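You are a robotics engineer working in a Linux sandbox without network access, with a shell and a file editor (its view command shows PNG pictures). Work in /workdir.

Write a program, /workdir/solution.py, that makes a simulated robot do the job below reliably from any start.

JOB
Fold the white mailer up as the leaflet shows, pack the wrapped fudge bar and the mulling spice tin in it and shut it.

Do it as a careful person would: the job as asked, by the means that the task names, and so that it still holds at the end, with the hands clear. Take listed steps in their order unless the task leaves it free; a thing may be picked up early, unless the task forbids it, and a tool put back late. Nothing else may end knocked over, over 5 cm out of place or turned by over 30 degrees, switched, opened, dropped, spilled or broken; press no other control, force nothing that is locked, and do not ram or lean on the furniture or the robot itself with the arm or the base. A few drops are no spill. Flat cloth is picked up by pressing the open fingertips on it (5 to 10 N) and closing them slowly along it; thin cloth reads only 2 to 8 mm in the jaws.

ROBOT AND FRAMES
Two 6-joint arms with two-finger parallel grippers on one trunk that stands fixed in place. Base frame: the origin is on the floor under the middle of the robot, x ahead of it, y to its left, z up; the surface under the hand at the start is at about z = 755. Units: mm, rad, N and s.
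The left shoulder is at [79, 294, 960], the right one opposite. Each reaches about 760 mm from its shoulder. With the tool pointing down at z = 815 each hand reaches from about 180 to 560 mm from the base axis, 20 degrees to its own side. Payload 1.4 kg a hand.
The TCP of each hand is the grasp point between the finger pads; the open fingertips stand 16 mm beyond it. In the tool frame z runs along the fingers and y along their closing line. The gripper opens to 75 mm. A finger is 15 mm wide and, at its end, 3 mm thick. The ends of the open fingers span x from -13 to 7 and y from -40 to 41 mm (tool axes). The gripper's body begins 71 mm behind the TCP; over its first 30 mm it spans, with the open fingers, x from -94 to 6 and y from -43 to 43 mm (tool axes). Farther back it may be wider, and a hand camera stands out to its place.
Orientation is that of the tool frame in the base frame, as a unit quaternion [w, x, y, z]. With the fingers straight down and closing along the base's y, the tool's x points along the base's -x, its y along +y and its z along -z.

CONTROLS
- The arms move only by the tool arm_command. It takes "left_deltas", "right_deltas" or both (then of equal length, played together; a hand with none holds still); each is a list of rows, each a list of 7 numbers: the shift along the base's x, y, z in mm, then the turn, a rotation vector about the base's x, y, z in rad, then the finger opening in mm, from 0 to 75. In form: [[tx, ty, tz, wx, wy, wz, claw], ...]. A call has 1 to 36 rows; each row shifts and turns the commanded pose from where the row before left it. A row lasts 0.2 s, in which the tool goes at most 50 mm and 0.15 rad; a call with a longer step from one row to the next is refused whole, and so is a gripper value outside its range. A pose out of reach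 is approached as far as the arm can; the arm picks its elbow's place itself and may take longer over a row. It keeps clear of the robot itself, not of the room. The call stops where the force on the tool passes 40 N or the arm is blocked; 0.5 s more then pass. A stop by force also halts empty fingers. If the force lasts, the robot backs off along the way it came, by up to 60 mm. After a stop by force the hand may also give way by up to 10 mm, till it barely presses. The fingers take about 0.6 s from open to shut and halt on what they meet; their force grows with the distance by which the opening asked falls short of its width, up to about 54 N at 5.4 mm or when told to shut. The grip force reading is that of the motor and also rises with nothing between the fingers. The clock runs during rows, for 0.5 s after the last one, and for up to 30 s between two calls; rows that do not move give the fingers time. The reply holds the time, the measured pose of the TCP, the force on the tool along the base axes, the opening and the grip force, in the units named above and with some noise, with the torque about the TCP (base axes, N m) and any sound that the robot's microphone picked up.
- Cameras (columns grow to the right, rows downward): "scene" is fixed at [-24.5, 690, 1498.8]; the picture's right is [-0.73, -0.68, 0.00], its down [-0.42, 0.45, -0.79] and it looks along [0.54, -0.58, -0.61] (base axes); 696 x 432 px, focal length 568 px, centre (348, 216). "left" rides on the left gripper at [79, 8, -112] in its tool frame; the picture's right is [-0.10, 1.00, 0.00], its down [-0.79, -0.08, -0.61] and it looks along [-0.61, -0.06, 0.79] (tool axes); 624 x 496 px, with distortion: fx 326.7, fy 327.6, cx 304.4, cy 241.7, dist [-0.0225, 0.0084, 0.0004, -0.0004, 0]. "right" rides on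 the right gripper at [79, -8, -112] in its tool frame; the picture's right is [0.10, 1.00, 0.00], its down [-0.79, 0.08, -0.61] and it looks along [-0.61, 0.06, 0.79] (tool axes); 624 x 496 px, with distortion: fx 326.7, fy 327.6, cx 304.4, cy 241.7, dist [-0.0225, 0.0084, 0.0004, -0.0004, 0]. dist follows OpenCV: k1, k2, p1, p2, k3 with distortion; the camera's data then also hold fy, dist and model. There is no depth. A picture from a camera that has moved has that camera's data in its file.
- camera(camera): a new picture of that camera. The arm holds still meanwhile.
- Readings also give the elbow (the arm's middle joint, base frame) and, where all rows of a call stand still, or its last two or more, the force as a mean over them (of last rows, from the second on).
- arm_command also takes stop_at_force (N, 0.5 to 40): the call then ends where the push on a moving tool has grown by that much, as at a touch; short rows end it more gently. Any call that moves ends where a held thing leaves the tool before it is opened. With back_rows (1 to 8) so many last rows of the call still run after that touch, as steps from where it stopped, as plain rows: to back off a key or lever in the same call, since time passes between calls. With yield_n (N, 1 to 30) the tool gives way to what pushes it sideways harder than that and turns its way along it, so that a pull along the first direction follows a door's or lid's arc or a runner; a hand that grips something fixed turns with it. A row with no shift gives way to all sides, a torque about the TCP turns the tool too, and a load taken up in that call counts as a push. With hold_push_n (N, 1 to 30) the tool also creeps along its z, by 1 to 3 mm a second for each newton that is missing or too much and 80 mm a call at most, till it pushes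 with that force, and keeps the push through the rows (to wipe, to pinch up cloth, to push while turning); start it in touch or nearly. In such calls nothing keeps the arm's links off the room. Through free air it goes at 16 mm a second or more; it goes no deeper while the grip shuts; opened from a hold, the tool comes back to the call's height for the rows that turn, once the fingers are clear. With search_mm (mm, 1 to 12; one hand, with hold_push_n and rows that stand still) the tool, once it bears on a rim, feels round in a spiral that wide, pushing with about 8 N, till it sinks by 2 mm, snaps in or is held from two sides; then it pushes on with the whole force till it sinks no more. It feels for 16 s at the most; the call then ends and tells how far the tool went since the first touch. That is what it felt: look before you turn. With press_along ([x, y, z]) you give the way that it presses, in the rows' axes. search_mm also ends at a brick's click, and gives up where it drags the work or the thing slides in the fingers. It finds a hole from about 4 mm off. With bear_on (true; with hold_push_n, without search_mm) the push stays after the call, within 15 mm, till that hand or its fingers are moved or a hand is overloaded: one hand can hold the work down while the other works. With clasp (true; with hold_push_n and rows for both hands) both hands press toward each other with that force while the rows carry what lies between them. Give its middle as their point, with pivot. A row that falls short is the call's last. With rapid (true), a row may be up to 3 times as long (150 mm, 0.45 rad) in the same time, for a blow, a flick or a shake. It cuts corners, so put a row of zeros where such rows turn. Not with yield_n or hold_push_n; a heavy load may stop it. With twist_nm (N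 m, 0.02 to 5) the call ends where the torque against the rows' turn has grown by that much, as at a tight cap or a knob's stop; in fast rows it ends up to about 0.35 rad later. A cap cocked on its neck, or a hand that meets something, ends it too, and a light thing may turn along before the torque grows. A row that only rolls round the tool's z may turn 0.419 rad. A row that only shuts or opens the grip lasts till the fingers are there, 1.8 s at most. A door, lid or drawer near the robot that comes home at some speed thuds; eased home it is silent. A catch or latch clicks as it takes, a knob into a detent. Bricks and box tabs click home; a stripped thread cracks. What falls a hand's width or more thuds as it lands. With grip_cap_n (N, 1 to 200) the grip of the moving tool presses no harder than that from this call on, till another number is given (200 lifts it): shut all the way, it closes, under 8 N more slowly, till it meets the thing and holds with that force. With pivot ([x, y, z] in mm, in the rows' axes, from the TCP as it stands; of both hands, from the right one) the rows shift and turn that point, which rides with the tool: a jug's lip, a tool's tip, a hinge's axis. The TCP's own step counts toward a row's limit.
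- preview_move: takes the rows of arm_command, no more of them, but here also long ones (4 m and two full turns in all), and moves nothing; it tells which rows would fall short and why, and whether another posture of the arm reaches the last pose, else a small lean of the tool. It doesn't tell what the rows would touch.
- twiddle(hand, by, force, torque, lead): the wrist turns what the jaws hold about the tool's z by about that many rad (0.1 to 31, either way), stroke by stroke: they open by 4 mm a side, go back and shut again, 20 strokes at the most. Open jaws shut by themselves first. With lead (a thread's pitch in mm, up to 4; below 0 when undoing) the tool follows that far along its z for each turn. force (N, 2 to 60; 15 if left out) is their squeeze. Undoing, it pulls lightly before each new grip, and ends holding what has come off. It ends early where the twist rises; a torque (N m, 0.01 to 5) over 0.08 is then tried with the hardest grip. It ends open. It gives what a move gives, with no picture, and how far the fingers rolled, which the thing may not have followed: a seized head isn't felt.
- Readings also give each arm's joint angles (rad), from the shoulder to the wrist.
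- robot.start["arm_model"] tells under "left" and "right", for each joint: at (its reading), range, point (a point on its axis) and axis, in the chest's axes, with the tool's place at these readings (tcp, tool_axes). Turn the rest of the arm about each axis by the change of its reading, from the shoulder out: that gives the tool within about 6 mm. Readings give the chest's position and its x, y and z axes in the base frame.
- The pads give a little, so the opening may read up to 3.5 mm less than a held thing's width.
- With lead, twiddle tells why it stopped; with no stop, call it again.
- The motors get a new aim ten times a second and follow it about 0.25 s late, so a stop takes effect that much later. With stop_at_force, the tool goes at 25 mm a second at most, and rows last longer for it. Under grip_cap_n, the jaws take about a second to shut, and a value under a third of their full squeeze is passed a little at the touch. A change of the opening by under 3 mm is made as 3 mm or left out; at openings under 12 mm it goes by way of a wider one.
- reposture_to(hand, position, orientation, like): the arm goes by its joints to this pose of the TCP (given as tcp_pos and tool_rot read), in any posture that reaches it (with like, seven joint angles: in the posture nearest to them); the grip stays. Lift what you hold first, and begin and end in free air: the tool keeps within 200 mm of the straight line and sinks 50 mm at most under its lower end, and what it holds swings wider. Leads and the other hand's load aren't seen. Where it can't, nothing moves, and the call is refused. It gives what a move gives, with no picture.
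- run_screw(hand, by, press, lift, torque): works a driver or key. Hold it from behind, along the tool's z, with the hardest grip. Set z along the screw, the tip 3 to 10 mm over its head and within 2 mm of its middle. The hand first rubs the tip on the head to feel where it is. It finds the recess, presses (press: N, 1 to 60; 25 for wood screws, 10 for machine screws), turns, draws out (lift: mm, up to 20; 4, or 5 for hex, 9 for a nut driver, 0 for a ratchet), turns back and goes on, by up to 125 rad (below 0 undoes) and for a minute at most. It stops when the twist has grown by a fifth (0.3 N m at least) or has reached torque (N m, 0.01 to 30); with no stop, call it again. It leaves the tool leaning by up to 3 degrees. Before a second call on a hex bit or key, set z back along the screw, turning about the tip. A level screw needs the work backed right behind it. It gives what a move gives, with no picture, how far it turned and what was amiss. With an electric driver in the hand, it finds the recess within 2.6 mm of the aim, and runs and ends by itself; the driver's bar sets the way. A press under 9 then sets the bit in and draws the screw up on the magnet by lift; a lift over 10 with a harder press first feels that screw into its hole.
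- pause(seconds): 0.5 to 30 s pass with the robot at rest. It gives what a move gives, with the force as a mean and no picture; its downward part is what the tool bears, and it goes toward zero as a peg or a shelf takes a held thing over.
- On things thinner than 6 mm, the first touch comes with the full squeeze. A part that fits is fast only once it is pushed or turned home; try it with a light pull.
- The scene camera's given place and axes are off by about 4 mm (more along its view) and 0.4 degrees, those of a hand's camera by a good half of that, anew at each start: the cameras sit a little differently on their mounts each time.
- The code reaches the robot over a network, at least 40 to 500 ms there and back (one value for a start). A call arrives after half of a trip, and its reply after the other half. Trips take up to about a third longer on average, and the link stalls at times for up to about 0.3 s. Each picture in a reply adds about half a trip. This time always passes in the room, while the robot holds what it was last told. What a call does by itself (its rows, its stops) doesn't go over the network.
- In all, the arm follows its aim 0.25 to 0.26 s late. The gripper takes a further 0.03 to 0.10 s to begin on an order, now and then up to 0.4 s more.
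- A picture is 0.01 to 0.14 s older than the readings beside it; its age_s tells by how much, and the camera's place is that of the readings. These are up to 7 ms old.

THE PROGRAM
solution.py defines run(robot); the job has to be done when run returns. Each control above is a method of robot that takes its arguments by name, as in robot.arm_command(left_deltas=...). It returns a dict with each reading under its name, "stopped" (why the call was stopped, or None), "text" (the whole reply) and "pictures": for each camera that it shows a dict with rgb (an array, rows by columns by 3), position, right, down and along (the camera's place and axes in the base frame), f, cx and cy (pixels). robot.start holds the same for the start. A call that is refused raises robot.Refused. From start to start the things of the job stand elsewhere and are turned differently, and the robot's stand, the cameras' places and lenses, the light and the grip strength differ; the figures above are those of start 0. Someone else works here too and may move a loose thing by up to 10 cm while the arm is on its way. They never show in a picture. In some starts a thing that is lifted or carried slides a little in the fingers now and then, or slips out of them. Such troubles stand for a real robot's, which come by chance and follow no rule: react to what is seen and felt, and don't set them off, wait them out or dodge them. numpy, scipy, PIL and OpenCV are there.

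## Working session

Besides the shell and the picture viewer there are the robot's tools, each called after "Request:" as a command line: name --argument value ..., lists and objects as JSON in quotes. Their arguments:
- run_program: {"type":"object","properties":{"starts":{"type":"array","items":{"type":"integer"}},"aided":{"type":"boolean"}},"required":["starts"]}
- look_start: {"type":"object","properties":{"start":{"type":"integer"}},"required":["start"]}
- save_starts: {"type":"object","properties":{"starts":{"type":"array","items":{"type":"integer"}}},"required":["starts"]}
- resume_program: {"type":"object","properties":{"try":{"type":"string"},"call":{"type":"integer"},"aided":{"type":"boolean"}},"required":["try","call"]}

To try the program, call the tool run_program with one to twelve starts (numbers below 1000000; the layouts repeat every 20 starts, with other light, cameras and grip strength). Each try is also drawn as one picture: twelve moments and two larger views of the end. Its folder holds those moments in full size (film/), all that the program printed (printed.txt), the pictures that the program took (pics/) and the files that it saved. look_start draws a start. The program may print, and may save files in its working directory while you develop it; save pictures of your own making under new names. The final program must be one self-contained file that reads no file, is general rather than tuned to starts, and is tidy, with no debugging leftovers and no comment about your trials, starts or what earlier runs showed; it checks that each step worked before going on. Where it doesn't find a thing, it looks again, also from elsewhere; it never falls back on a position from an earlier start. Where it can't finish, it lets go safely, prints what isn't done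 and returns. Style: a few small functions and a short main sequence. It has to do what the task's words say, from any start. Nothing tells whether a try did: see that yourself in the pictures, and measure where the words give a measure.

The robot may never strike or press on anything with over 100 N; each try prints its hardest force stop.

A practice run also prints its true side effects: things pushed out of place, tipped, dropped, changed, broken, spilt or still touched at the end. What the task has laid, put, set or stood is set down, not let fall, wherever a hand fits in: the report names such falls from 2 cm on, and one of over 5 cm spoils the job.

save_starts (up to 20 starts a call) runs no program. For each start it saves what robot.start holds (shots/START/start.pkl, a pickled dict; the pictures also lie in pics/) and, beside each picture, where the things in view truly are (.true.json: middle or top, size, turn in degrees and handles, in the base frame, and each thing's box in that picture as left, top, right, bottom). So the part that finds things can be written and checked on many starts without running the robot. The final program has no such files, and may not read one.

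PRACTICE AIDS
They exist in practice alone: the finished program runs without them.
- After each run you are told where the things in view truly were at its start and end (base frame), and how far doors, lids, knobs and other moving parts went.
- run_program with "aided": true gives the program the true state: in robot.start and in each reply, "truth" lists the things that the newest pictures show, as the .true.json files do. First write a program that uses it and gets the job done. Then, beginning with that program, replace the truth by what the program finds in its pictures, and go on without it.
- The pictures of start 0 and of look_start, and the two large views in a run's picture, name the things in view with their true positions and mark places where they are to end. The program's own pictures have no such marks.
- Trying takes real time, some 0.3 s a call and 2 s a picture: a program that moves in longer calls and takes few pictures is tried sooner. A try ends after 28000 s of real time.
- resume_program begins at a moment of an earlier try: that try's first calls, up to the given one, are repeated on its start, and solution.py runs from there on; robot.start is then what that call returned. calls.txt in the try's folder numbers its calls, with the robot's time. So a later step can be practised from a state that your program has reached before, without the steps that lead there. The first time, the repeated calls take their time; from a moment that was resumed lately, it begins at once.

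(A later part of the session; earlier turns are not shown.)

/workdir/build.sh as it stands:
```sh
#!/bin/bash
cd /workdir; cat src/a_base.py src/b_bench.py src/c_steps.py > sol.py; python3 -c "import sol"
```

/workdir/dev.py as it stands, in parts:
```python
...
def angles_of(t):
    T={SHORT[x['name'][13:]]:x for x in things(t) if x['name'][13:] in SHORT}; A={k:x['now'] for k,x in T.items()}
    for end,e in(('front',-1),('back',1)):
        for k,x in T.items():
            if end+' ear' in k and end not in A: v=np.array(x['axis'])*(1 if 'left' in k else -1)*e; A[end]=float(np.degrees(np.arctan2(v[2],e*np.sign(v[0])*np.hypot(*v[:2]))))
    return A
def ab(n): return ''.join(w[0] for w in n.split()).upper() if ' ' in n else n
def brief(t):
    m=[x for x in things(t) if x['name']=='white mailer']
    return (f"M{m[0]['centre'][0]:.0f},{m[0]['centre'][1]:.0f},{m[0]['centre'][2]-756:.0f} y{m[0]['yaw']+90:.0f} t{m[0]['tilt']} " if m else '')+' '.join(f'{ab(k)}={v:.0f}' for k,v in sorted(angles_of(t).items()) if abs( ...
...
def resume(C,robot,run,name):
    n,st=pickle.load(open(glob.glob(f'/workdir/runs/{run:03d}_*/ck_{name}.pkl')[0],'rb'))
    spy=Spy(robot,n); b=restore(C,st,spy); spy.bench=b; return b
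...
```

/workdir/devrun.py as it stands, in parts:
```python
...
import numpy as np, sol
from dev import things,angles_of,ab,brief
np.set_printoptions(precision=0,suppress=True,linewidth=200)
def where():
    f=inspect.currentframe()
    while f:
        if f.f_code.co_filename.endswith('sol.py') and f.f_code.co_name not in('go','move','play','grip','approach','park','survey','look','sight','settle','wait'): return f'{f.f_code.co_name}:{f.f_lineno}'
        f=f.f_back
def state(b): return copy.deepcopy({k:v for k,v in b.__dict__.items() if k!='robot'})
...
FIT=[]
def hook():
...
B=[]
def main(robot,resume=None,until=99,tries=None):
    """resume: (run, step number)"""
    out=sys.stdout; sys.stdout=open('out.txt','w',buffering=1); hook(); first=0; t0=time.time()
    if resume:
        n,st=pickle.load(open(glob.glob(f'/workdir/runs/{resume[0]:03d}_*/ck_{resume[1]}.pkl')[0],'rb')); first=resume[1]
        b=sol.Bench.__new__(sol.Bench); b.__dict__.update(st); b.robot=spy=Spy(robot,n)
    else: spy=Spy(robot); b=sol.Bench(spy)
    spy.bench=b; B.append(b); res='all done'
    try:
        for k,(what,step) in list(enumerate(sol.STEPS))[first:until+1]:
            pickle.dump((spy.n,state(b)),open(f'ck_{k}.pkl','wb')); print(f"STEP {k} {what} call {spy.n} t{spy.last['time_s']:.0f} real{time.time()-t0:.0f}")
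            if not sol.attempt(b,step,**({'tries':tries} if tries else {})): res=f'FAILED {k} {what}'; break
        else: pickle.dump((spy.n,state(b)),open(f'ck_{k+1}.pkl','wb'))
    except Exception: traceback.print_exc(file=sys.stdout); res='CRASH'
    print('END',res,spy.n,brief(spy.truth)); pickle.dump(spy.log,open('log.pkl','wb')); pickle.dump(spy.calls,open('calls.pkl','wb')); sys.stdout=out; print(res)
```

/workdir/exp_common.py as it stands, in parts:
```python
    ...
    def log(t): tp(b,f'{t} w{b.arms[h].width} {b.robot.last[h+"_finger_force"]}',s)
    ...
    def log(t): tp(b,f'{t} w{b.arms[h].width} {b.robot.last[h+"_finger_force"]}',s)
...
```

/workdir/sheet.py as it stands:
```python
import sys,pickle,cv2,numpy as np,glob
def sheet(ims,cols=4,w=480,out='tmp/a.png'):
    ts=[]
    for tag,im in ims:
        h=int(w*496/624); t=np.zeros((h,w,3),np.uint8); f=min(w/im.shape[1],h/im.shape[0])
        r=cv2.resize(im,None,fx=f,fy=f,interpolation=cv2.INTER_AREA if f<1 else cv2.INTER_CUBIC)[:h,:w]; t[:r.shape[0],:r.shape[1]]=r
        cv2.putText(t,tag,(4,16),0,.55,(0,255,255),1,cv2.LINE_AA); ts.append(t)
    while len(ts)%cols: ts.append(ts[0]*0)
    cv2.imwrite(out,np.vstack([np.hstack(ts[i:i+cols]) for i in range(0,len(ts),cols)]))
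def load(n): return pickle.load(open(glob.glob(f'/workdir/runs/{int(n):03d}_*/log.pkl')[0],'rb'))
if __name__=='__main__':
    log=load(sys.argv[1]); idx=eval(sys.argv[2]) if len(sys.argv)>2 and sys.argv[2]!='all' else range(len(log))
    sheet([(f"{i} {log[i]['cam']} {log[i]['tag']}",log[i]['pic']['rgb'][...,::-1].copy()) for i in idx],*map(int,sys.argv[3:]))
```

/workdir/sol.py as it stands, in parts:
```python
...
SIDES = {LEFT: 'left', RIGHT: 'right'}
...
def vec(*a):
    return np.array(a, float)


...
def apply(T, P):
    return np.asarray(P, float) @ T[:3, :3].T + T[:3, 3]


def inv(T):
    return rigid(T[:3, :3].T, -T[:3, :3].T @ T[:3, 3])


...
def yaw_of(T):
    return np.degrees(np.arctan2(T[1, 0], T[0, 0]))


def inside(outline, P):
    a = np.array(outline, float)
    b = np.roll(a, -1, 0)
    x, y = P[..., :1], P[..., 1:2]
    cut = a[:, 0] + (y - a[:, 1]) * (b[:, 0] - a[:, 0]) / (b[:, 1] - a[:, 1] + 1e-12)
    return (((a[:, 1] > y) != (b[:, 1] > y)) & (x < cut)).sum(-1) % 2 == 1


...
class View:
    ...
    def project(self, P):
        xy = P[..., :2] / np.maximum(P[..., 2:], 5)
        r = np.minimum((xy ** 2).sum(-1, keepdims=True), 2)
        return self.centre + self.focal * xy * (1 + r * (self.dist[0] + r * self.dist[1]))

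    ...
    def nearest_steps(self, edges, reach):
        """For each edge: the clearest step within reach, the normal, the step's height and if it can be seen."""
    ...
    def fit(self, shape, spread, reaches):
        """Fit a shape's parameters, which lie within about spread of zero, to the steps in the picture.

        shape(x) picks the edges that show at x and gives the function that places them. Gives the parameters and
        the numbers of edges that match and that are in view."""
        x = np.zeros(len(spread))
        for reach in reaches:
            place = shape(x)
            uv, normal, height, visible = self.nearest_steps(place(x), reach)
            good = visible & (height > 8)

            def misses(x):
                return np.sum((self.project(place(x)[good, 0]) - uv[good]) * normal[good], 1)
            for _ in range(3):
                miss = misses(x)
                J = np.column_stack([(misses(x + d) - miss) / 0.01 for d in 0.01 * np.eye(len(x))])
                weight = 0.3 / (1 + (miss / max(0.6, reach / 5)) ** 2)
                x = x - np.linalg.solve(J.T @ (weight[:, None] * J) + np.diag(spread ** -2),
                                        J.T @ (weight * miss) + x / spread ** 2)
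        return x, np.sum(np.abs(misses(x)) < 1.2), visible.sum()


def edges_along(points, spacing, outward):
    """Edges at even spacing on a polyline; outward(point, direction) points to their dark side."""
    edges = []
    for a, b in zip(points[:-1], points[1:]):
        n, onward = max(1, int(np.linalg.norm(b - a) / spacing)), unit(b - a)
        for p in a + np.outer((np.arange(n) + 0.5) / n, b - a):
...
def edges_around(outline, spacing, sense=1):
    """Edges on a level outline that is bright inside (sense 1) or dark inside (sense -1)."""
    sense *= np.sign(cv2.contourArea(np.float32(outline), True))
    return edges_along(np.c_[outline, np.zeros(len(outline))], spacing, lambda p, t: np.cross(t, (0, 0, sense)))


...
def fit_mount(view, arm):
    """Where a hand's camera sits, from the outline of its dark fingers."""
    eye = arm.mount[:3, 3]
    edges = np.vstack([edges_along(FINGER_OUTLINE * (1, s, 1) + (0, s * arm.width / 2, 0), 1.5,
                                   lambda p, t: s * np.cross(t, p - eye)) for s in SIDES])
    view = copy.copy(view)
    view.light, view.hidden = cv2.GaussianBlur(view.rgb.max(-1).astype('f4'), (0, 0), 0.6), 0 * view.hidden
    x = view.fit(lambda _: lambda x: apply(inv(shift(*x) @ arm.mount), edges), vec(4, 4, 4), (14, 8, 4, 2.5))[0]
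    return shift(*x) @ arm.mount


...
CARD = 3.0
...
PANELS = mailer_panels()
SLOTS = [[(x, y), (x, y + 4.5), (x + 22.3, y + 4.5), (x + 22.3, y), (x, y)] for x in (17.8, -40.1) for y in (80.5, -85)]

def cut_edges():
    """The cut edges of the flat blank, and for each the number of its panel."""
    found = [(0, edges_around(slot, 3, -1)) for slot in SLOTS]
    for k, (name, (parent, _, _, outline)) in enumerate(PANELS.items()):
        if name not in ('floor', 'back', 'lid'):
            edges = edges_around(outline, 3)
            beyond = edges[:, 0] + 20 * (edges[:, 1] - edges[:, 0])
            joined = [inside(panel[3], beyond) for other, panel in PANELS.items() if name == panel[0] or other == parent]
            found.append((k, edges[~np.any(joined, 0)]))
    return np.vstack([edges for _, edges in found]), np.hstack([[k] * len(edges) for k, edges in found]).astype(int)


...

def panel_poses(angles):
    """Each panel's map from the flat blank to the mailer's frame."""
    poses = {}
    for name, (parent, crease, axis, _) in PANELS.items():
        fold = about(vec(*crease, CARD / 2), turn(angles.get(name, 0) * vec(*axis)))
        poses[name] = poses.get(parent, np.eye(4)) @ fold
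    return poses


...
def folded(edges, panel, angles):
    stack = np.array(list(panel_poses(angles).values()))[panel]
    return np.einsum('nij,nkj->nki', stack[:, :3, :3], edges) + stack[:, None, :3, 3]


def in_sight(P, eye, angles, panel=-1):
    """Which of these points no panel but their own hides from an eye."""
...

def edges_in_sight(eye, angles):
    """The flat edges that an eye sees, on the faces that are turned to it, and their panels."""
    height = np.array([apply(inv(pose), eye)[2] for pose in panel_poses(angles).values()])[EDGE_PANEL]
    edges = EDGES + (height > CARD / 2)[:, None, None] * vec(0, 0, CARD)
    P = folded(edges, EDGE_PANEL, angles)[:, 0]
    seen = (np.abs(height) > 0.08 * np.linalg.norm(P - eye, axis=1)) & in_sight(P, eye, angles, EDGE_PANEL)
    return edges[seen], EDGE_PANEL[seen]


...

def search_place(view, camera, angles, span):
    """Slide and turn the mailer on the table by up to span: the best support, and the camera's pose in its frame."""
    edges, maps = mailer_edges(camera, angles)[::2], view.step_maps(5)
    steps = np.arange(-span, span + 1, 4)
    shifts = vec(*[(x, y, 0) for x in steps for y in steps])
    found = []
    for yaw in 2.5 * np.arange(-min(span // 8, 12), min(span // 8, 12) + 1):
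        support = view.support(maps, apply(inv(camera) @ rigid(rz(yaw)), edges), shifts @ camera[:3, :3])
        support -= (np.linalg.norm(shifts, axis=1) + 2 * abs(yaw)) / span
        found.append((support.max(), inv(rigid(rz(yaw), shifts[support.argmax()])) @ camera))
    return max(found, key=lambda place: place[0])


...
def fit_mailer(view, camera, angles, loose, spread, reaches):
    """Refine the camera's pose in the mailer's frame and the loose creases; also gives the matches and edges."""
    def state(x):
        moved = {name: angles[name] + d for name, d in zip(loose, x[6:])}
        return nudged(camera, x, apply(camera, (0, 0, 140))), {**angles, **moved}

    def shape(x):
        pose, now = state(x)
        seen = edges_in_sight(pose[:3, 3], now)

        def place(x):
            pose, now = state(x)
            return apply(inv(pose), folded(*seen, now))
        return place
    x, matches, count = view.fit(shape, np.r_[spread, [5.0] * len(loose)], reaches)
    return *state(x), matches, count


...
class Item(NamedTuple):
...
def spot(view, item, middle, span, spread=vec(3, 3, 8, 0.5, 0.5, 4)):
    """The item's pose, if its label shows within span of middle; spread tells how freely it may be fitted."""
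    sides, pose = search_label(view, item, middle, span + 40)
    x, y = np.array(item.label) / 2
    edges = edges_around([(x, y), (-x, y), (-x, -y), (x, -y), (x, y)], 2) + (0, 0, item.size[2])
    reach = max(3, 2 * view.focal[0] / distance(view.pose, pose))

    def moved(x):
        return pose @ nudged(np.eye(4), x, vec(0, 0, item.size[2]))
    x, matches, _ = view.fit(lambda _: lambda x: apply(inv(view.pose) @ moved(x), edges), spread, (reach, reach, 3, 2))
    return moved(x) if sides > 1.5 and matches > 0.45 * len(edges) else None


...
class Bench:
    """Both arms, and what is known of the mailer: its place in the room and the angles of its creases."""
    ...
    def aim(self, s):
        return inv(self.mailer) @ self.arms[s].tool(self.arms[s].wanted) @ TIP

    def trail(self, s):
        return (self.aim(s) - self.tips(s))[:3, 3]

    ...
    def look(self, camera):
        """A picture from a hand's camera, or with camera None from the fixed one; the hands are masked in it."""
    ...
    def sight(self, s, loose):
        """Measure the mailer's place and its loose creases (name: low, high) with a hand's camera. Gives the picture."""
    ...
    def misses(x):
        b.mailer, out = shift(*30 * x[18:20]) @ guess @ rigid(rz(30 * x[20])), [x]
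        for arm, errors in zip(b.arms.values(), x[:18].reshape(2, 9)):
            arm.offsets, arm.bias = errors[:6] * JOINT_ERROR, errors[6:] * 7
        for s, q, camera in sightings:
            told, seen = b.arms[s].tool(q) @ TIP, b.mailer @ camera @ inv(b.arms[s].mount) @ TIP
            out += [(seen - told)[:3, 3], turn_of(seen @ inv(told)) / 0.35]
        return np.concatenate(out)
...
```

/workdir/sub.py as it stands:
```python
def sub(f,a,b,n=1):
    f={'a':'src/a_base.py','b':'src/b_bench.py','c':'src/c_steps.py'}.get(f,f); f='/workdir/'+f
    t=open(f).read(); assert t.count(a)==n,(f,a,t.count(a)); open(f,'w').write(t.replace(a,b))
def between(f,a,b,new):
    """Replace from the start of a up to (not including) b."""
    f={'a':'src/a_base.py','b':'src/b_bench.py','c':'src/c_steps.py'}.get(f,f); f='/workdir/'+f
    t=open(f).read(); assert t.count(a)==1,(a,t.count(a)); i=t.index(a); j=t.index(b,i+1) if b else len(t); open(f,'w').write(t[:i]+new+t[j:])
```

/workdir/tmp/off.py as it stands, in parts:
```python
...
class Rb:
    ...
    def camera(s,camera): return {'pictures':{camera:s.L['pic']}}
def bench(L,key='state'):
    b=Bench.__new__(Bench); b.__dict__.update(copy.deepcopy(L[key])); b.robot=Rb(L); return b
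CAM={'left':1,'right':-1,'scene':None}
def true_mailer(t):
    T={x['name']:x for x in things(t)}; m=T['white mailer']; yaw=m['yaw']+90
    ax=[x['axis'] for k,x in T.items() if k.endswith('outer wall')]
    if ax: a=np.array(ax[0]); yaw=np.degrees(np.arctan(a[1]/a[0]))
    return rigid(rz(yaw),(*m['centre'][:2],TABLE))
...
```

```bash
cd /workdir && sed -n '/STEP 4/,$p' runs/059_start5/out.txt | cut -c1-200; echo; grep -h calib runs/059*/out.txt; sed -n '/STEP 7/,$p' runs/059_start18/out.txt | cut -c1-200
```

```text
STEP 4 fold the front wall up call 88 t170 real304
 #19 90 fold_front:892 L 500/546 M311,27,-0 d-0,0 err-3,2,1 h-1 front=1/-0 back=44/44
 #20 93 drag:804 L 303/350 M310,26,-0 d-1,-1 err-4,1,1 h-1 back=44/44
 #21 99 drag:804 L 331/375 M391,-0,1 d6,-0 err-3,2,-0 h-1 back=39/39
 #22 102 peel:834 L 196/213 M391,1,1 d0,1 err-3,3,0 h-3 front=-0/0
  STOP 110 peel:842 stopped in row 4 (left hand): the held thing left the tool; the commanded pose is now the 
 #23 116 peel:846 L 182/204 M395,1,-0 d4,0 err-3,2,-0 h-4 front=12/13
Trouble: the front stays flat
 #24 122 fold_front:892 L 528/569 M397,2,0 d2,1 err-1,3,0 h-1 front=13/13 back=38/39
  STOP 126 fold_front:901 stopped in row 2 (left hand): the force on the tool passed its limit at 40 N (the readings
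Trouble: stopped in row 2 (left hand): the force on the tool passed its limit at 40 N (the readings are from after the stop); the commanded pose is now the measured one
END FAILED 4 fold the front wall up 132 M402,1,0 y0 t0 back=39 flap=-1 front=13 LW=27

 calib 380/422 301/314 396/411 502/512 456/474 295/321 406/428 496/506 rms 0.41 [[-0.8, -0.2, 0.3, 1.7, -1.0, -0.6], [-0.0, 0.3, 0.1, -2.0, -0.2, 3.8]] [7. 3. 1.] [-7. -3.  2.] [326.  82.]
 calib 365/444 287/297 404/422 494/513 345/420 307/316 398/411 489/500 rms 0.47 [[-0.1, 0.3, 0.1, 1.6, 1.8, 0.8], [-0.2, -0.2, 0.1, 1.2, -1.2, 1.8]] [-0.  3.  1.] [ 1. -3. -1.] [270. -67.]
 calib 371/409 307/315 412/426 519/537 447/467 361/373 374/390 481/496 rms 0.46 [[-0.0, 0.0, -0.1, 2.2, 1.7, -2.6], [0.4, 0.2, 0.4, -1.3, 0.6, -4.6]] [ 5. -0. -1.] [-4.  1.  3.] [371. 134.]
STEP 7 fold the right ears in call 228 t417 real794
 #41 230 fold_ears:984 L 400/599 M397,23,8 d1,1 err-3,7,0 h3 front=73/73 back=72/73
 #42 234 fold_ears:986 R 226/350 M397,21,8 d1,-2 err-3,5,0 h-1 front=69/73 back=72/73 RFE=-12/-12 RBE=-18/-19 RW=0/0
 #43 236 fold_ears:991 R 224/350 M399,20,8 d1,-2 err-1,4,-0 h-1 front=69/73 back=72/73
 #44 247 fold_ears:991 R 227/387 M398,21,8 d-1,2 err-3,5,-0 h-0 front=69/73 back=66/67
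 #45 261 fold_ears:994 R 348/523 M397,20,8 d-1,-1 err-3,4,0 h-1 front=69/73 back=67/67 RFE=98/103 RBE=95/98
STEP 8 lock the left side wall call 261 t484 real947
 #46 263 lock_side:1048 R 352/526 M398,18,8 d1,-2 err-2,2,0 h0 front=70/73 back=66/67
 #47 271 lock_side:1050 L 254/488 M385,3,-0 d0,3 err-7,4,1 h3 front=89/92 back=68/70
 #48 277 lock_side:1053 L 176/448 176/448 M385,3,-0 d0,0 err-7,5,1 h3 front=89/92 back=87/90
 #49 279 lock_side:1053 L 110/275 110/275 M385,3,-0 d0,0 err-7,5,1 h3 front=89/92 back=87/90
Trouble: the mailer is not in sight
 #50 285 lock_side:1048 R 238/491 M387,-1,0 d2,-4 err-4,2,0 h2 front=85/88 back=88/89
 #51 292 lock_side:1050 L 190/455 M387,5,0 d2,5 err-4,6,0 h3 front=87/92 back=88/88
Trouble: the left tabs have not clicked
END FAILED 8 lock the left side wall 313 M391,-4,0 y-1 t0 back=87 front=88 LBE=94 LFE=101 LI=10 LO=48 LT=48 LW=-2 lid=-1 RBE=98 RFE=88 RW=-1
```

```bash
cd /workdir && ls runs/059_start1 runs/059_start1/film | head -40 | tr '\n' ' '; echo; sed -n 899,902p sol.py; grep -l "click" runs/0[2-5]*/out.txt | tr '\n' ' '; grep -n "^def " exp_common.py; python3 sheet.py 59 "[15,28,30,41,42,43]" 3 500; ls -d runs/059*
```

```text
runs/059_start1: calls.pkl calls.txt ck_0.pkl ck_1.pkl ck_2.pkl ck_3.pkl ck_4.pkl ck_5.pkl ck_6.pkl ck_7.pkl ck_8.pkl film film.png log.pkl out.txt pics printed.txt solution.py  runs/059_start1/film: 00_0s.png 01_22s.png 02_53s.png 03_80s.png 04_106s.png 05_135s.png 06_171s.png 07_217s.png 08_283s.png 09_360s.png 10_453s.png 11_545s.png 
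        b.go(LEFT, at(rest, rest, 12, 60))
        with leaning(b, RIGHT, hand(RIGHT, (-10, 160, 3), -90, 38), 22, 75):
            b.go(LEFT, at(rest, rest, 12))
            b.settle(LEFT)
runs/045_start1/out.txt runs/048_start1/out.txt runs/059_start1/out.txt runs/059_start18/out.txt 5:def calib(b):
21:def seen_tip(b,h,tag='',free={}):
25:def H(s,p,yaw=0,pitch=0,roll=0,w=0):
28:def go(b,paths,grip={},**k): return b.move(**{NAME[s]:p for s,p in paths.items()},grip={NAME[s]:w for s,w in grip.items()},**k)
29:def tp(b,tag,*ss):
31:def true_mailer(b):
34:def sync(b):
37:def hold(b,s,T,force=15,both={}):
40:def unhold(b,s,up=60):
42:def peel(b,s,hinge,out,radius,R,top=50,push=7,name=None,w=40):
57:def drag(b,goal,spots={1:(0,120),-1:(0,-120)},force=5):
64:def pinch_peel(b,s,hinge,out,radius,yaw,pitch=0,top=38,press=16,split=False):
80:def hold_side(b,s,force=24,y=178):
83:def torque(a,rest=0,k=6): return k*np.clip(a-rest,0,.3*a+12)
84:def behind(a,rest=0,rad=0,y=None,r=None,R=-52):
89:def lift_lid(b):
97:def front_arc(b,top=145,rest=18,y=65):
110:def on(name,point,angles):
112:def back_pt(a,rest=0,y=70,gain=1):
116:def bear(b,s):
118:def drag2(b,goal,force=5,y=170):
124:def wait(b,t):
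126:def front_pt(a,rest=0,y=-55,gap=0,dz=0):
132:def fix(b,s,tag='fix',free={}):
137:def pp(b,s,hinge,out,radius,yaw=0,pitch=10,top=38,press=20,back=7,look=True):
152:def side_front(a,rest=0,y=None):
156:def hold_wide(b,s,x,y,force=22):
158:def park(b,*ss): go(b,{s:[H(s,(-30,190,90),-90,22)] for s in ss})
159:def ear_pt(b,s,end,a,rest=0,gap=0,dz=0,gain=1):
164:def overview(b,s,tag='over'):
166:def fold_ear(b,s,end,top=158):
173:def ear2(b,s,end,a,rest=0,gap=0,dz=0,gain=1,A=None):
182:def base_pose(s,y=5): return H(s,(1,y,3),-90,35)
183:def hold_base(b,s,force=20,w=45,y=22):
185:def wing_pose(b,s,a,A=None,pitch=40,d=26,r=178):
189:def fold_ear2(b,s,end,top=160):
199:def flatten_wing(b,s):
204:def ear2(b,s,end,a,rest=0,gap=0,A=None):
211:def base_pose(s,y=22): return H(s,(0,y,3),-90,35)
212:def hold_base(b,s,force=20,w=75):
215:def leave_base(b,s):
217:def nudge_back(b,s):
222:def front_grip(s,a,y=45): return panel_poses({'front':a})['front']@rigid(ry(-90),(-54-38,s*y,1.5))@H(s,(0,0,0),-90,35)
223:def hold_front(b,s,force=8):
226:def tilt(s,a): return rigid(p=(0,s*88,0))@rigid(rx(-s*a))@rigid(p=(0,-s*88,0))
227:def side_pt(s,u,x=0):
236:def roll_side(b,s):
243:def ear2(b,s,end,a,rest=0,gap=0,A=None):
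249:def flatten_wing(b,s):
255:def ear_grip(s,back,ear):
258:def nudge_back(b,s):
263:def seat(b,s):
270:def leave_front(b,s):
272:def flap_pose(s,a,lid=0,pitch=68):
274:def wing_pt(s,a,rest=0,gap=0):
279:def ridge(lid,flap,rf=36,rl=36,s=1,pitch=30):
282:def seat(b,s):
293:def seat(b,s):
305:def item_pose(b,s):
308:def pack(b,s):
323:def lid_grip(s,lid=0): return panel_poses({'back':89,'lid':lid})['lid']@rigid(ry(90),(168,s*59,1.5))@H(s,(0,0,0),-90,68)
324:def flap_pt(s,a,rest=-11,gap=0):
327:def fold_flap(b,s,top=118):
336:def front_grip(s,a,y=52): return panel_poses({'front':a})['front']@rigid(ry(-90),(-54-38,s*y,1.5))@H(s,(0,0,0),-90,42)
337:def fold_wing(b,s,top=158):
344:def front_grip(s,a,y=50): return panel_poses({'front':a})['front']@rigid(ry(-90),(-54-42,s*y,1.5))@H(s,(0,0,0),-90,47)
345:def wing_pt(s,a,rest=0,gap=0):
350:def lid_grip(s,lid=0): return panel_poses({'back':89,'lid':lid})['lid']@rigid(ry(90),(150,s*62,1.5))@H(s,(0,0,0),-90,72)
351:def leave_front(b,s):
353:def flap_pt(s,a,F=0,gap=0):
356:def fold_flap(b,s,top=125):
367:def hold_front(b,s,force=8,centre=False):
373:def straddle(lid,flap,rf=36,rl=36,s=1,pitch=25,w=None,rear=False):
377:def close_lid(b,s):
391:def span(s,f,l,pitch=25):
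393:def lid_pts(lid,flap,rf=36,rl=36,gf=0,gl=0):
396:def hold_rim(b,s,force=10):
400:def close_lid(b,s):
418:def tuck(b,s):
438:def tuck(b,s,rf=31,rl=36):
runs/059_start1
runs/059_start18
runs/059_start5Traceback (most recent call last):
  File "/workdir/sheet.py", line 13, in <module>
    sheet([(f"{i} {log[i]['cam']} {log[i]['tag']}",log[i]['pic']['rgb'][...,::-1].copy()) for i in idx],*map(int,sys.argv[3:]))
                   ~~~^^^
IndexError: list index out of range
```

View /workdir/tmp/a.png

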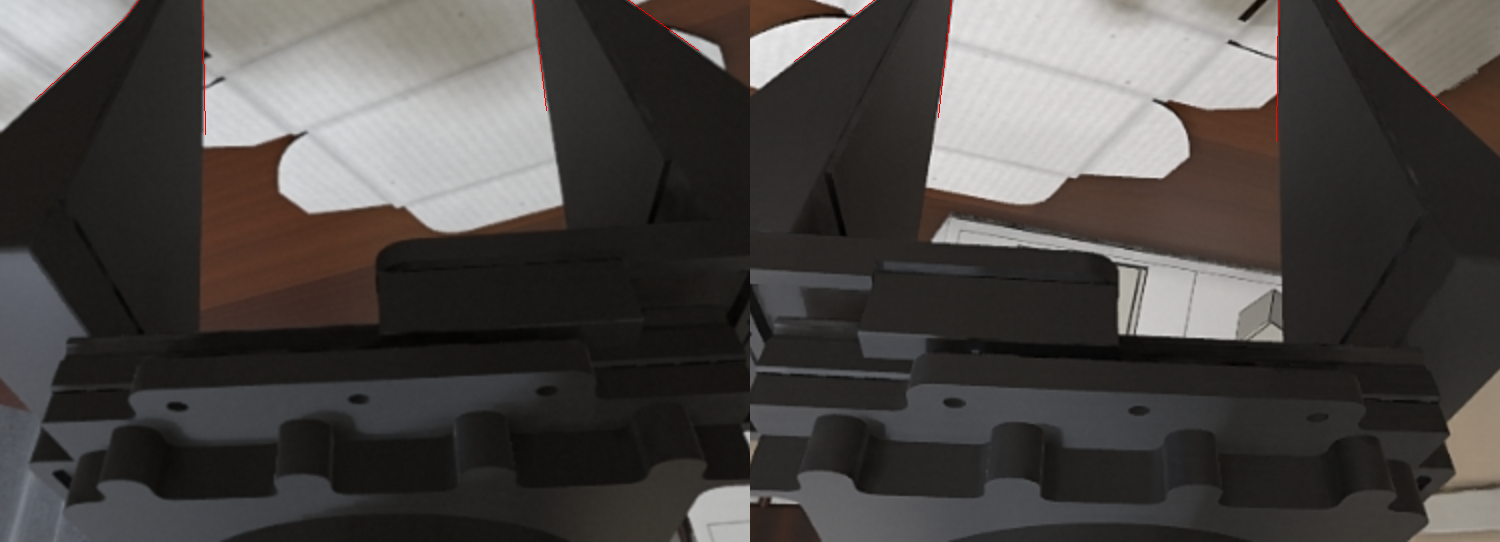

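```bash
cd /workdir && python3 - <<'E'
from sub import *
sub('sheet.py',"def load(n): return pickle.load(open(glob.glob(f'/workdir/runs/{int(n):03d}_*/log.pkl')[0],'rb'))","def folder(n):\n    n,*s=str(n).split('_'); return glob.glob(f\"/workdir/runs/{int(n):03d}_start{s[0] if s else '*'}\")[0]\ndef load(n,f='log'): return pickle.load(open(folder(n)+f'/{f}.pkl','rb'))")
sub('devrun.py',"glob.glob(f'/workdir/runs/{resume[0]:03d}_*/ck_{resume[1]}.pkl')[0]","folder(resume[0])+f'/ck_{resume[1]}.pkl'")
sub('devrun.py',"from dev import","from sheet import folder\nfrom dev import")
E
sed -n '126,131p;137,151p;226,242p;293,304p' exp_common.py | cut -c1-260; python3 sheet.py 59_1 "[15,28,30,41,42,43]" 3 500
```

```text
def front_pt(a,rest=0,y=-55,gap=0,dz=0):
    f=np.interp(a,[80,100],[0,1]); M=.75*torque(a,rest)
    e=on('front',(-116,y,0),{'front':a})[0]+(-4-gap+3,0,-12+dz); e[2]=max(e[2],3)
    p,n,u=on('front',(-104,y,-2),{'front':a})
    Fe=vec(min(5,M/62/np.sin(np.radians(a))),0,0)
    return H(1,e*(1-f)+p*f,-90,25,0)if 0 else rigid(ry(-np.interp(a,[20,100],[25,10]))@H(1,(0,0,0),-90,28)[:3,:3],e*(1-f)+p*f),Fe*(1-f)+f*n*M/50
def pp(b,s,hinge,out,radius,yaw=0,pitch=10,top=38,press=20,back=7,look=True):
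    h=NAME[s]; w=radius+back; W=min(75,w+9); out=vec(*out,0); axis=np.cross(out,(0,0,1)); R0=hand((0,0,0),yaw,pitch)[:3,:3]
    def P(phi,w,dz=0,F=0,lever=1,more=0):
        R=turn(axis*np.radians(phi)); return rigid(R@R0,vec(*hinge,3+dz)-(back+more)*out+R@out*w/2),(0,0,-F),-R@out*w/2*lever
    def log(t): tp(b,f'{t} w{b.arms[h].width} {b.robot.last[h+"_finger_force"]}',s)
    go(b,{s:[P(-4,W,35)]},{s:W},grip_cap_n=200)
    if look: fix(b,s)
    go(b,{s:[P(-4,W,8)]}); b.settle(h)
    go(b,{s:[P(-4,W),P(-4,W,0,4,0)]},step=4); log('down')
    go(b,{s:[P(-4,w,0,4,0)]*2},{s:w-1}); log('closed')
    go(b,{s:[P(-4,w,0,press,.4)]}); go(b,{s:[P(-4,w-1,0,press,.4)]*4},{s:w-10},grip_cap_n=12); log('pressed')
    for part in((4,12,20),(29,top)): go(b,{s:[P(a,w-1-a/10,0,press) for a in part]}); log(part[-1])
    wait(b,4)
    go(b,{s:[P(top*.8,w-6,0,5),P(top*.6,W,0,1),P(top*.5,W,8)]},{s:W},grip_cap_n=200); T=b.aim(h)
    go(b,{s:[rigid(p=out*4+(0,0,40))@T]}); tp(b,'off',s); sync(b)
def tilt(s,a): return rigid(p=(0,s*88,0))@rigid(rx(-s*a))@rigid(p=(0,-s*88,0))
def side_pt(s,u,x=0):
    """u: total turn of the inner wall, 0..270"""
    outer=min(90,u*np.interp(u,[0,120],[.8,.75])); rest=u-outer
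    A={f'{NAME[s]} outer':outer,f'{NAME[s]} top':rest/2,f'{NAME[s]} inner':rest/2}
    r=np.interp(u,[0,60,120,180,270],[48,48,45,42,40])
    p,n,_=on(f'{NAME[s]} inner',(x,s*(155.6+r),-np.interp(u,[0,180,240],[2.5,2,0])),A); p[2]=max(p[2],6)
    w=float(np.interp(u,[140,175,200,235,270],[0,58,58,44,12]))
    T=H(s,(0,0,0),0,np.interp(u,[10,70],[0,30]),np.interp(u,[20,100,180],[-52,-38,0]))
    return rigid(T[:3,:3],p)@rigid(p=(0,s*w/2,0)),n*np.interp(u,[0,30,120,200,270],[0,.8,1.5,2.5,0]),w,A
def roll_side(b,s):
    h=NAME[s]; G=front_grip(-s,92)
    go(b,{s:[H(s,(0,255,70),0,0,-52),H(s,(0,245,10),0,0,-52)]},{s:0}); b.settle(h)
    go(b,{-s:[G,tilt(-s,9)@G]},step=6)
    go(b,{s:[H(s,(0,203,8),0,0,-52),side_pt(s,15)[0]]},step=10); go(b,{-s:[G,(G,(0,0,-8))]},step=6); tp(b,'under',s,-s)
    P=[side_pt(s,x) for x in np.linspace(15,240,24)[1:]]
    go(b,{s:[p[:2] for p in P]},{s:[p[2] for p in P]},step=10); tp(b,f'240 {b.aim(h)[:3,3]}',s)
def seat(b,s):
    h=NAME[s]
    def T(z,y=85.3): return H(s,(0,y,z),0,30)
    def log(t): tp(b,f'{t} w{b.arms[h].width} {b.robot.last[h+"_finger_force"]}',s)
    go(b,{s:[T(32,82),T(36,84),T(40),T(43)]},{s:[30,22,15,8]},step=2); log('8')
    go(b,{s:[T(43)]*2},{s:0}); log('shut')
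    for k in range(3):
        go(b,{s:[T(40)]*3},{s:0},grip_cap_n=4+3*k); log('cap4')
        go(b,{s:[(T(26),(0,0,-8-3*k))]},step=2); log('dragged')
        if 'click' in b.robot.last['text']: break
    go(b,{s:[T(28)]*4+[T(100)]},{s:30},grip_cap_n=200); tp(b,'off',s)
ITEM={1:'wrapped fudge bar',-1:'mulling spice tin'}
```

View /workdir/tmp/a.png

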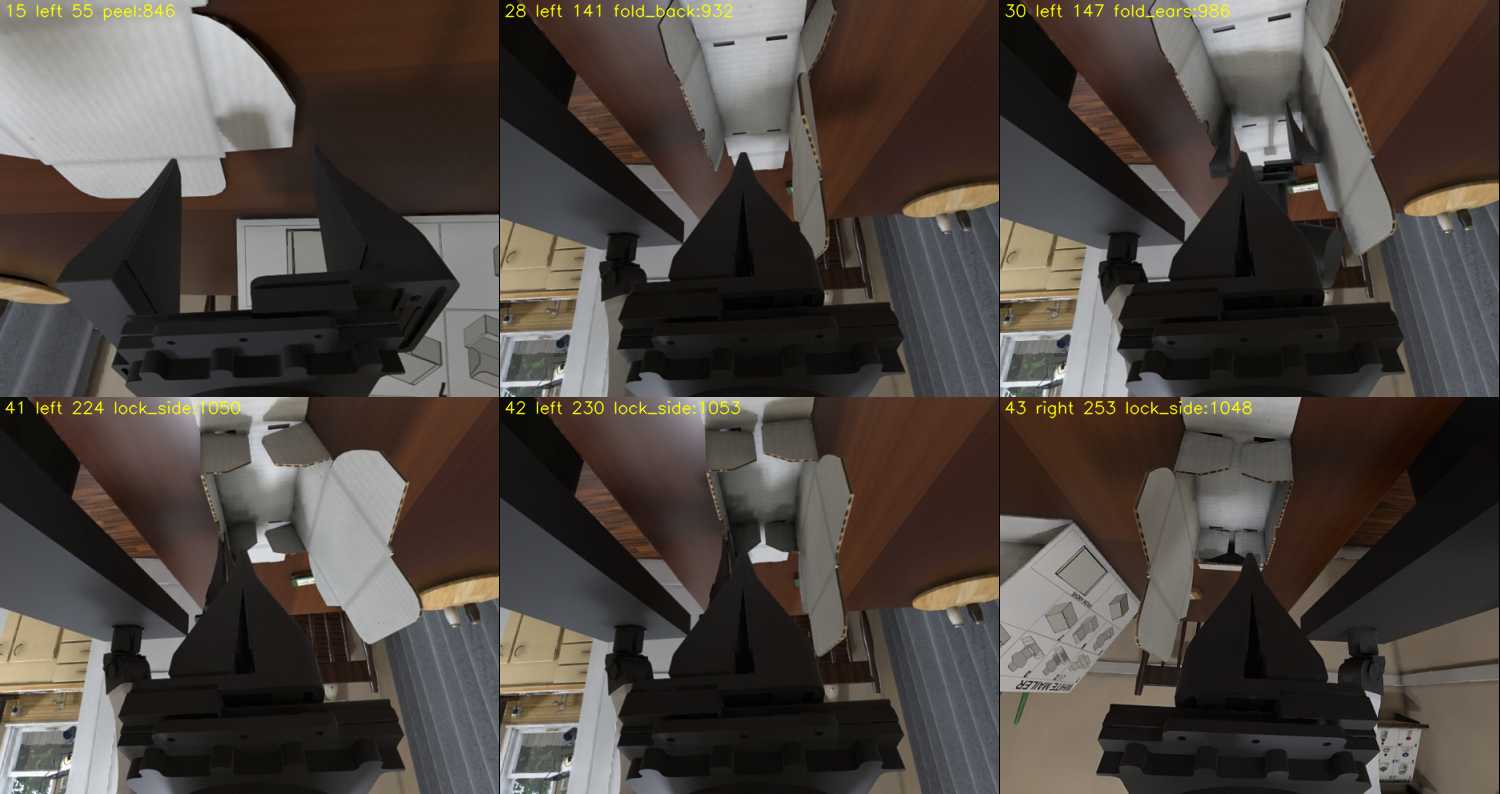

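```bash
cd /workdir && python3 - <<'E'
from sub import *
between('a',"        shape(x) picks the edges","        x = np.zeros(len(spread))",'''        shape(x) picks the edges that show at x and gives the function that places them."""
''')
sub('a',"        return x, np.sum(np.abs(misses(x)) < 1.2), visible.sum()\n",'''        return x

    def agreement(self, edges):
        """How many of the edges the picture bears out, and how many are in view."""
        uv, _, height, visible = self.nearest_steps(edges, 2.5)
        near = np.linalg.norm(uv - self.project(edges[:, 0]), axis=1) < 1.5
        return np.sum(visible & near & (height > 8)), visible.sum()
''')
sub('a',"(14, 8, 4, 2.5))[0]","(14, 8, 4, 2.5))")
between('a',"def cut_edges():","def panel_poses",'''def blank_edges():
    """The edges of all slots and panels of the flat blank; for each its panel's number and if it is cut or a crease."""
    found = [(edge, 0, True) for slot in SLOTS for edge in edges_around(slot, 3, -1)]
    for k, (name, (parent, _, _, outline)) in enumerate(PANELS.items()):
        edges = edges_around(outline + outline[:1], 3)
        beyond = edges[:, 0] + 20 * (edges[:, 1] - edges[:, 0])
        joined = [inside(panel[3], beyond) for other, panel in PANELS.items() if name == panel[0] or other == parent]
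        found += [(edge, k, not crease) for edge, crease in zip(edges, np.any(joined, 0))]
    return map(np.array, zip(*found))


EDGES, EDGE_PANEL, EDGE_CUT = blank_edges()


''')
between('a',"def edges_in_sight","def search_place",'''def edges_in_sight(eye, angles, outline_only=False):
    """The flat edges that an eye sees, on the faces that are turned to it, and their panels.

    Creases show only where they are part of the mailer's outline; cut edges also show against other panels."""
    height = np.array([apply(inv(pose), eye)[2] for pose in panel_poses(angles).values()])[EDGE_PANEL]
    edges = EDGES + (height > CARD / 2)[:, None, None] * vec(0, 0, CARD)
    P, outward, _ = folded(edges, EDGE_PANEL, angles).transpose(1, 0, 2)
    seen = (np.abs(height) > 0.08 * np.linalg.norm(P - eye, axis=1)) & in_sight(P, eye, angles, EDGE_PANEL)
    behind = eye + 10 * (P + 30 * (outward - P) - eye)
    seen &= in_sight(behind, eye, angles, EDGE_PANEL) | EDGE_CUT & (not outline_only)
    return edges[seen], EDGE_PANEL[seen]


def mailer_edges(camera, angles, outline_only=False):
    return folded(*edges_in_sight(camera[:3, 3], angles, outline_only), angles)


''')
sub('a',"edges, maps = mailer_edges(camera, angles)[::2]","edges, maps = mailer_edges(camera, angles, True)[::2]")
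between('a',"    x, matches, count = view.fit(shape","# ---",'''    camera, angles = state(view.fit(shape, np.r_[spread, [5.0] * len(loose)], reaches))
    return camera, angles, *view.agreement(apply(inv(camera), mailer_edges(camera, angles, True)))


''')
between('a',"    x, matches, _ = view.fit(lambda _","",'''    pose = moved(view.fit(lambda _: lambda x: apply(inv(view.pose) @ moved(x), edges), spread, (reach, reach, 3, 2)))
    return pose if sides > 1.5 and view.agreement(apply(inv(view.pose) @ pose, edges))[0] > 0.45 * len(edges) else None
''')
sub('a',"    pose = moved(view.fit(lambda _: lambda x: apply(inv(view.pose) @ moved(x), edges), spread, (reach, reach, 3, 2)))\n    return pose if sides > 1.5 and view.agreement(apply(inv(view.pose) @ pose, edges))[0] > 0.45 * len(edges) else None",
"    found = moved(view.fit(lambda _: lambda x: apply(inv(view.pose) @ moved(x), edges), spread, (reach, reach, 3, 2)))\n    matches = view.agreement(apply(inv(view.pose) @ found, edges))[0]\n    return found if sides > 1.5 and matches > 0.45 * len(edges) else None")
sub('devrun.py',"def main(robot,resume=None,until=99,tries=None):",'''def film(names,rows,cams):
    """Cut the moves of these functions into short calls, with a picture after each."""
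    play=sol.Bench.play
    def play2(b,aims,**o):
        w=where()
        if w.split(':')[0] not in names or getattr(b,'_in',0): return play(b,aims,**o)
        n=len(next(iter(aims.values()))); k=-(-n//rows); cuts=np.linspace(0,n,k+1).round().astype(int)
        for i,j in zip(cuts,cuts[1:]):
            b._in=1
            try: play(b,{s:a[i:j] for s,a in aims.items()},**o)
            finally: b._in=0
            for c in cams: b.robot.camera(camera=sol.SIDES[{'own':1,'other':-1}[c]*list(aims)[0]] if c in('own','other') else c)
            print(f"   ~{len(b.robot.log)-len(cams)} {w}",*[f"{'LR'[s<0]}{b.aim(s)[:3,3]} tr{b.trail(s)} w{b.arms[s].width:.0f}/{b.arms[s].grip:.0f}" for s in aims],'|',' '.join(x for x in brief(b.robot.truth).split() if not SHOW or any(x.startswith(p) for p in SHOW)))
    sol.Bench.play=play2
SHOW=[]
def main(robot,resume=None,until=99,tries=None,snap=(),rows=6,cams=('scene',),show=''):''')
sub('devrun.py',"hook(); first=0;","hook(); film(snap,rows,cams); SHOW[:]=show.split(); first=0;")
E
./build.sh; cd tmp; cat > t_sight.py <<'E'
from off import *
from dev import ab
import time
def redo(L,draw=False):
    s=CAM[L['cam']]; b=bench(L); FIT=[]; fit=sol.fit_mailer
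    def f2(*a): r=fit(*a); FIT.append(f'{r[2]}/{r[3]}'); return r
    sol.fit_mailer=f2; t0=time.time(); v=None
    try: v=b.sight(s,L['loose'])
    except Stuck: FIT.append('FAIL')
    sol.fit_mailer=fit; A=angles_of(L['truth'])
    try: M=true_mailer(L['truth']); e=f"err{b.mailer[0,3]-M[0,3]:.0f},{b.mailer[1,3]-M[1,3]:.0f},{yaw_of(b.mailer)-yaw_of(M):.1f}"
    except KeyError: e=''
    txt=' '.join([L['tag'],'LR'[s<0],*FIT,e,f'h{b.arms[s].bias[2]:.0f}',*[f"{ab(k)}={b.angles[k]:.0f}"+(f'/{A[k]:.0f}' if k in A else '') for k in L['loose']],f'{time.time()-t0:.1f}s'])
    im=None
    if draw:
        v=v or b.look(s); im=cv2.resize(v.rgb[...,::-1],None,fx=2,fy=2); cam=inv(b.mailer)@v.pose
        for only,c in((False,(255,100,0)),(True,(0,0,255))):
            for p in v.project(apply(inv(cam),mailer_edges(cam,b.angles,only))[:,0]): cv2.circle(im,tuple(int(x) for x in (p+.5)*2),2,c,-1)
    return txt,im
if __name__=='__main__':
    from sheet import sheet
    log=load(sys.argv[1]); ims=[]
    for i in eval(sys.argv[2]):
        if i<len(log) and 'loose' in log[i]:
            txt,im=redo(log[i],len(sys.argv)>3); print(i,txt); ims.append((str(i),im))
    if len(sys.argv)>3: sheet(ims,int(sys.argv[3]),int(sys.argv[4]),'/workdir/tmp/a.png')
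E
python3 t_sight.py 59_1 "[11,15,25,28,29,30,32,34,36,39,41,42,43,44]"
```

```text
11 32 raise_lid:863 L 405/443 err1,2,0.4 h1 back=0/-0 LW=6 0.8s
15 55 peel:846 L 118/143 err4,4,0.3 h1 LW=15/16 0.4s
25 111 peel:846 L 139/155 err2,1,0.6 h-2 front=13/14 0.5s
28 141 fold_back:932 L 144/531 135/554 FAIL err5,4,0.2 h0 back=84/91 3.7s
29 143 fold_ears:984 R 214/635 214/635 FAIL err5,3,-0.6 h2 front=88/73 back=91/91 4.4s
30 147 fold_ears:986 L 250/367 err4,2,0.2 h1 front=69/70 back=81/80 LBE=-20 LFE=-12/-12 LW=19/20 1.9s
32 156 fold_ears:991 L 234/462 err4,3,0.2 h1 front=69/69 back=82/82 0.7s
34 181 fold_ears:994 L 380/604 err4,5,0.2 h2 front=69/71 back=74/74 LBE=92/92 LFE=98/100 1.7s
36 187 fold_ears:986 R 274/401 err2,3,0.6 h4 front=68/71 back=73/74 RBE=-20/-21 RFE=-11/-12 RW=0/0 1.9s
39 214 fold_ears:994 R 316/518 err2,1,0.8 h5 front=68/72 back=70/71 RBE=92/94 RFE=99/102 1.8s
41 224 lock_side:1050 L 249/430 err3,4,-0.2 h2 front=88/92 back=71/72 0.6s
42 230 lock_side:1053 L 197/456 err3,8,0.5 h-1 front=89/92 back=89/91 0.6s
43 253 lock_side:1048 R 252/511 err5,-1,0.0 h4 front=84/88 back=86/86 0.7s
44 260 lock_side:1050 L 161/471 161/471 FAIL err3,5,0.0 h1 front=91/92 back=85/85 4.1s
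```

```bash
cd /workdir/tmp && python3 t_sight.py 59_1 "[29,34,41,42]" 2 800 >/dev/null
```

```text
(no output)
```

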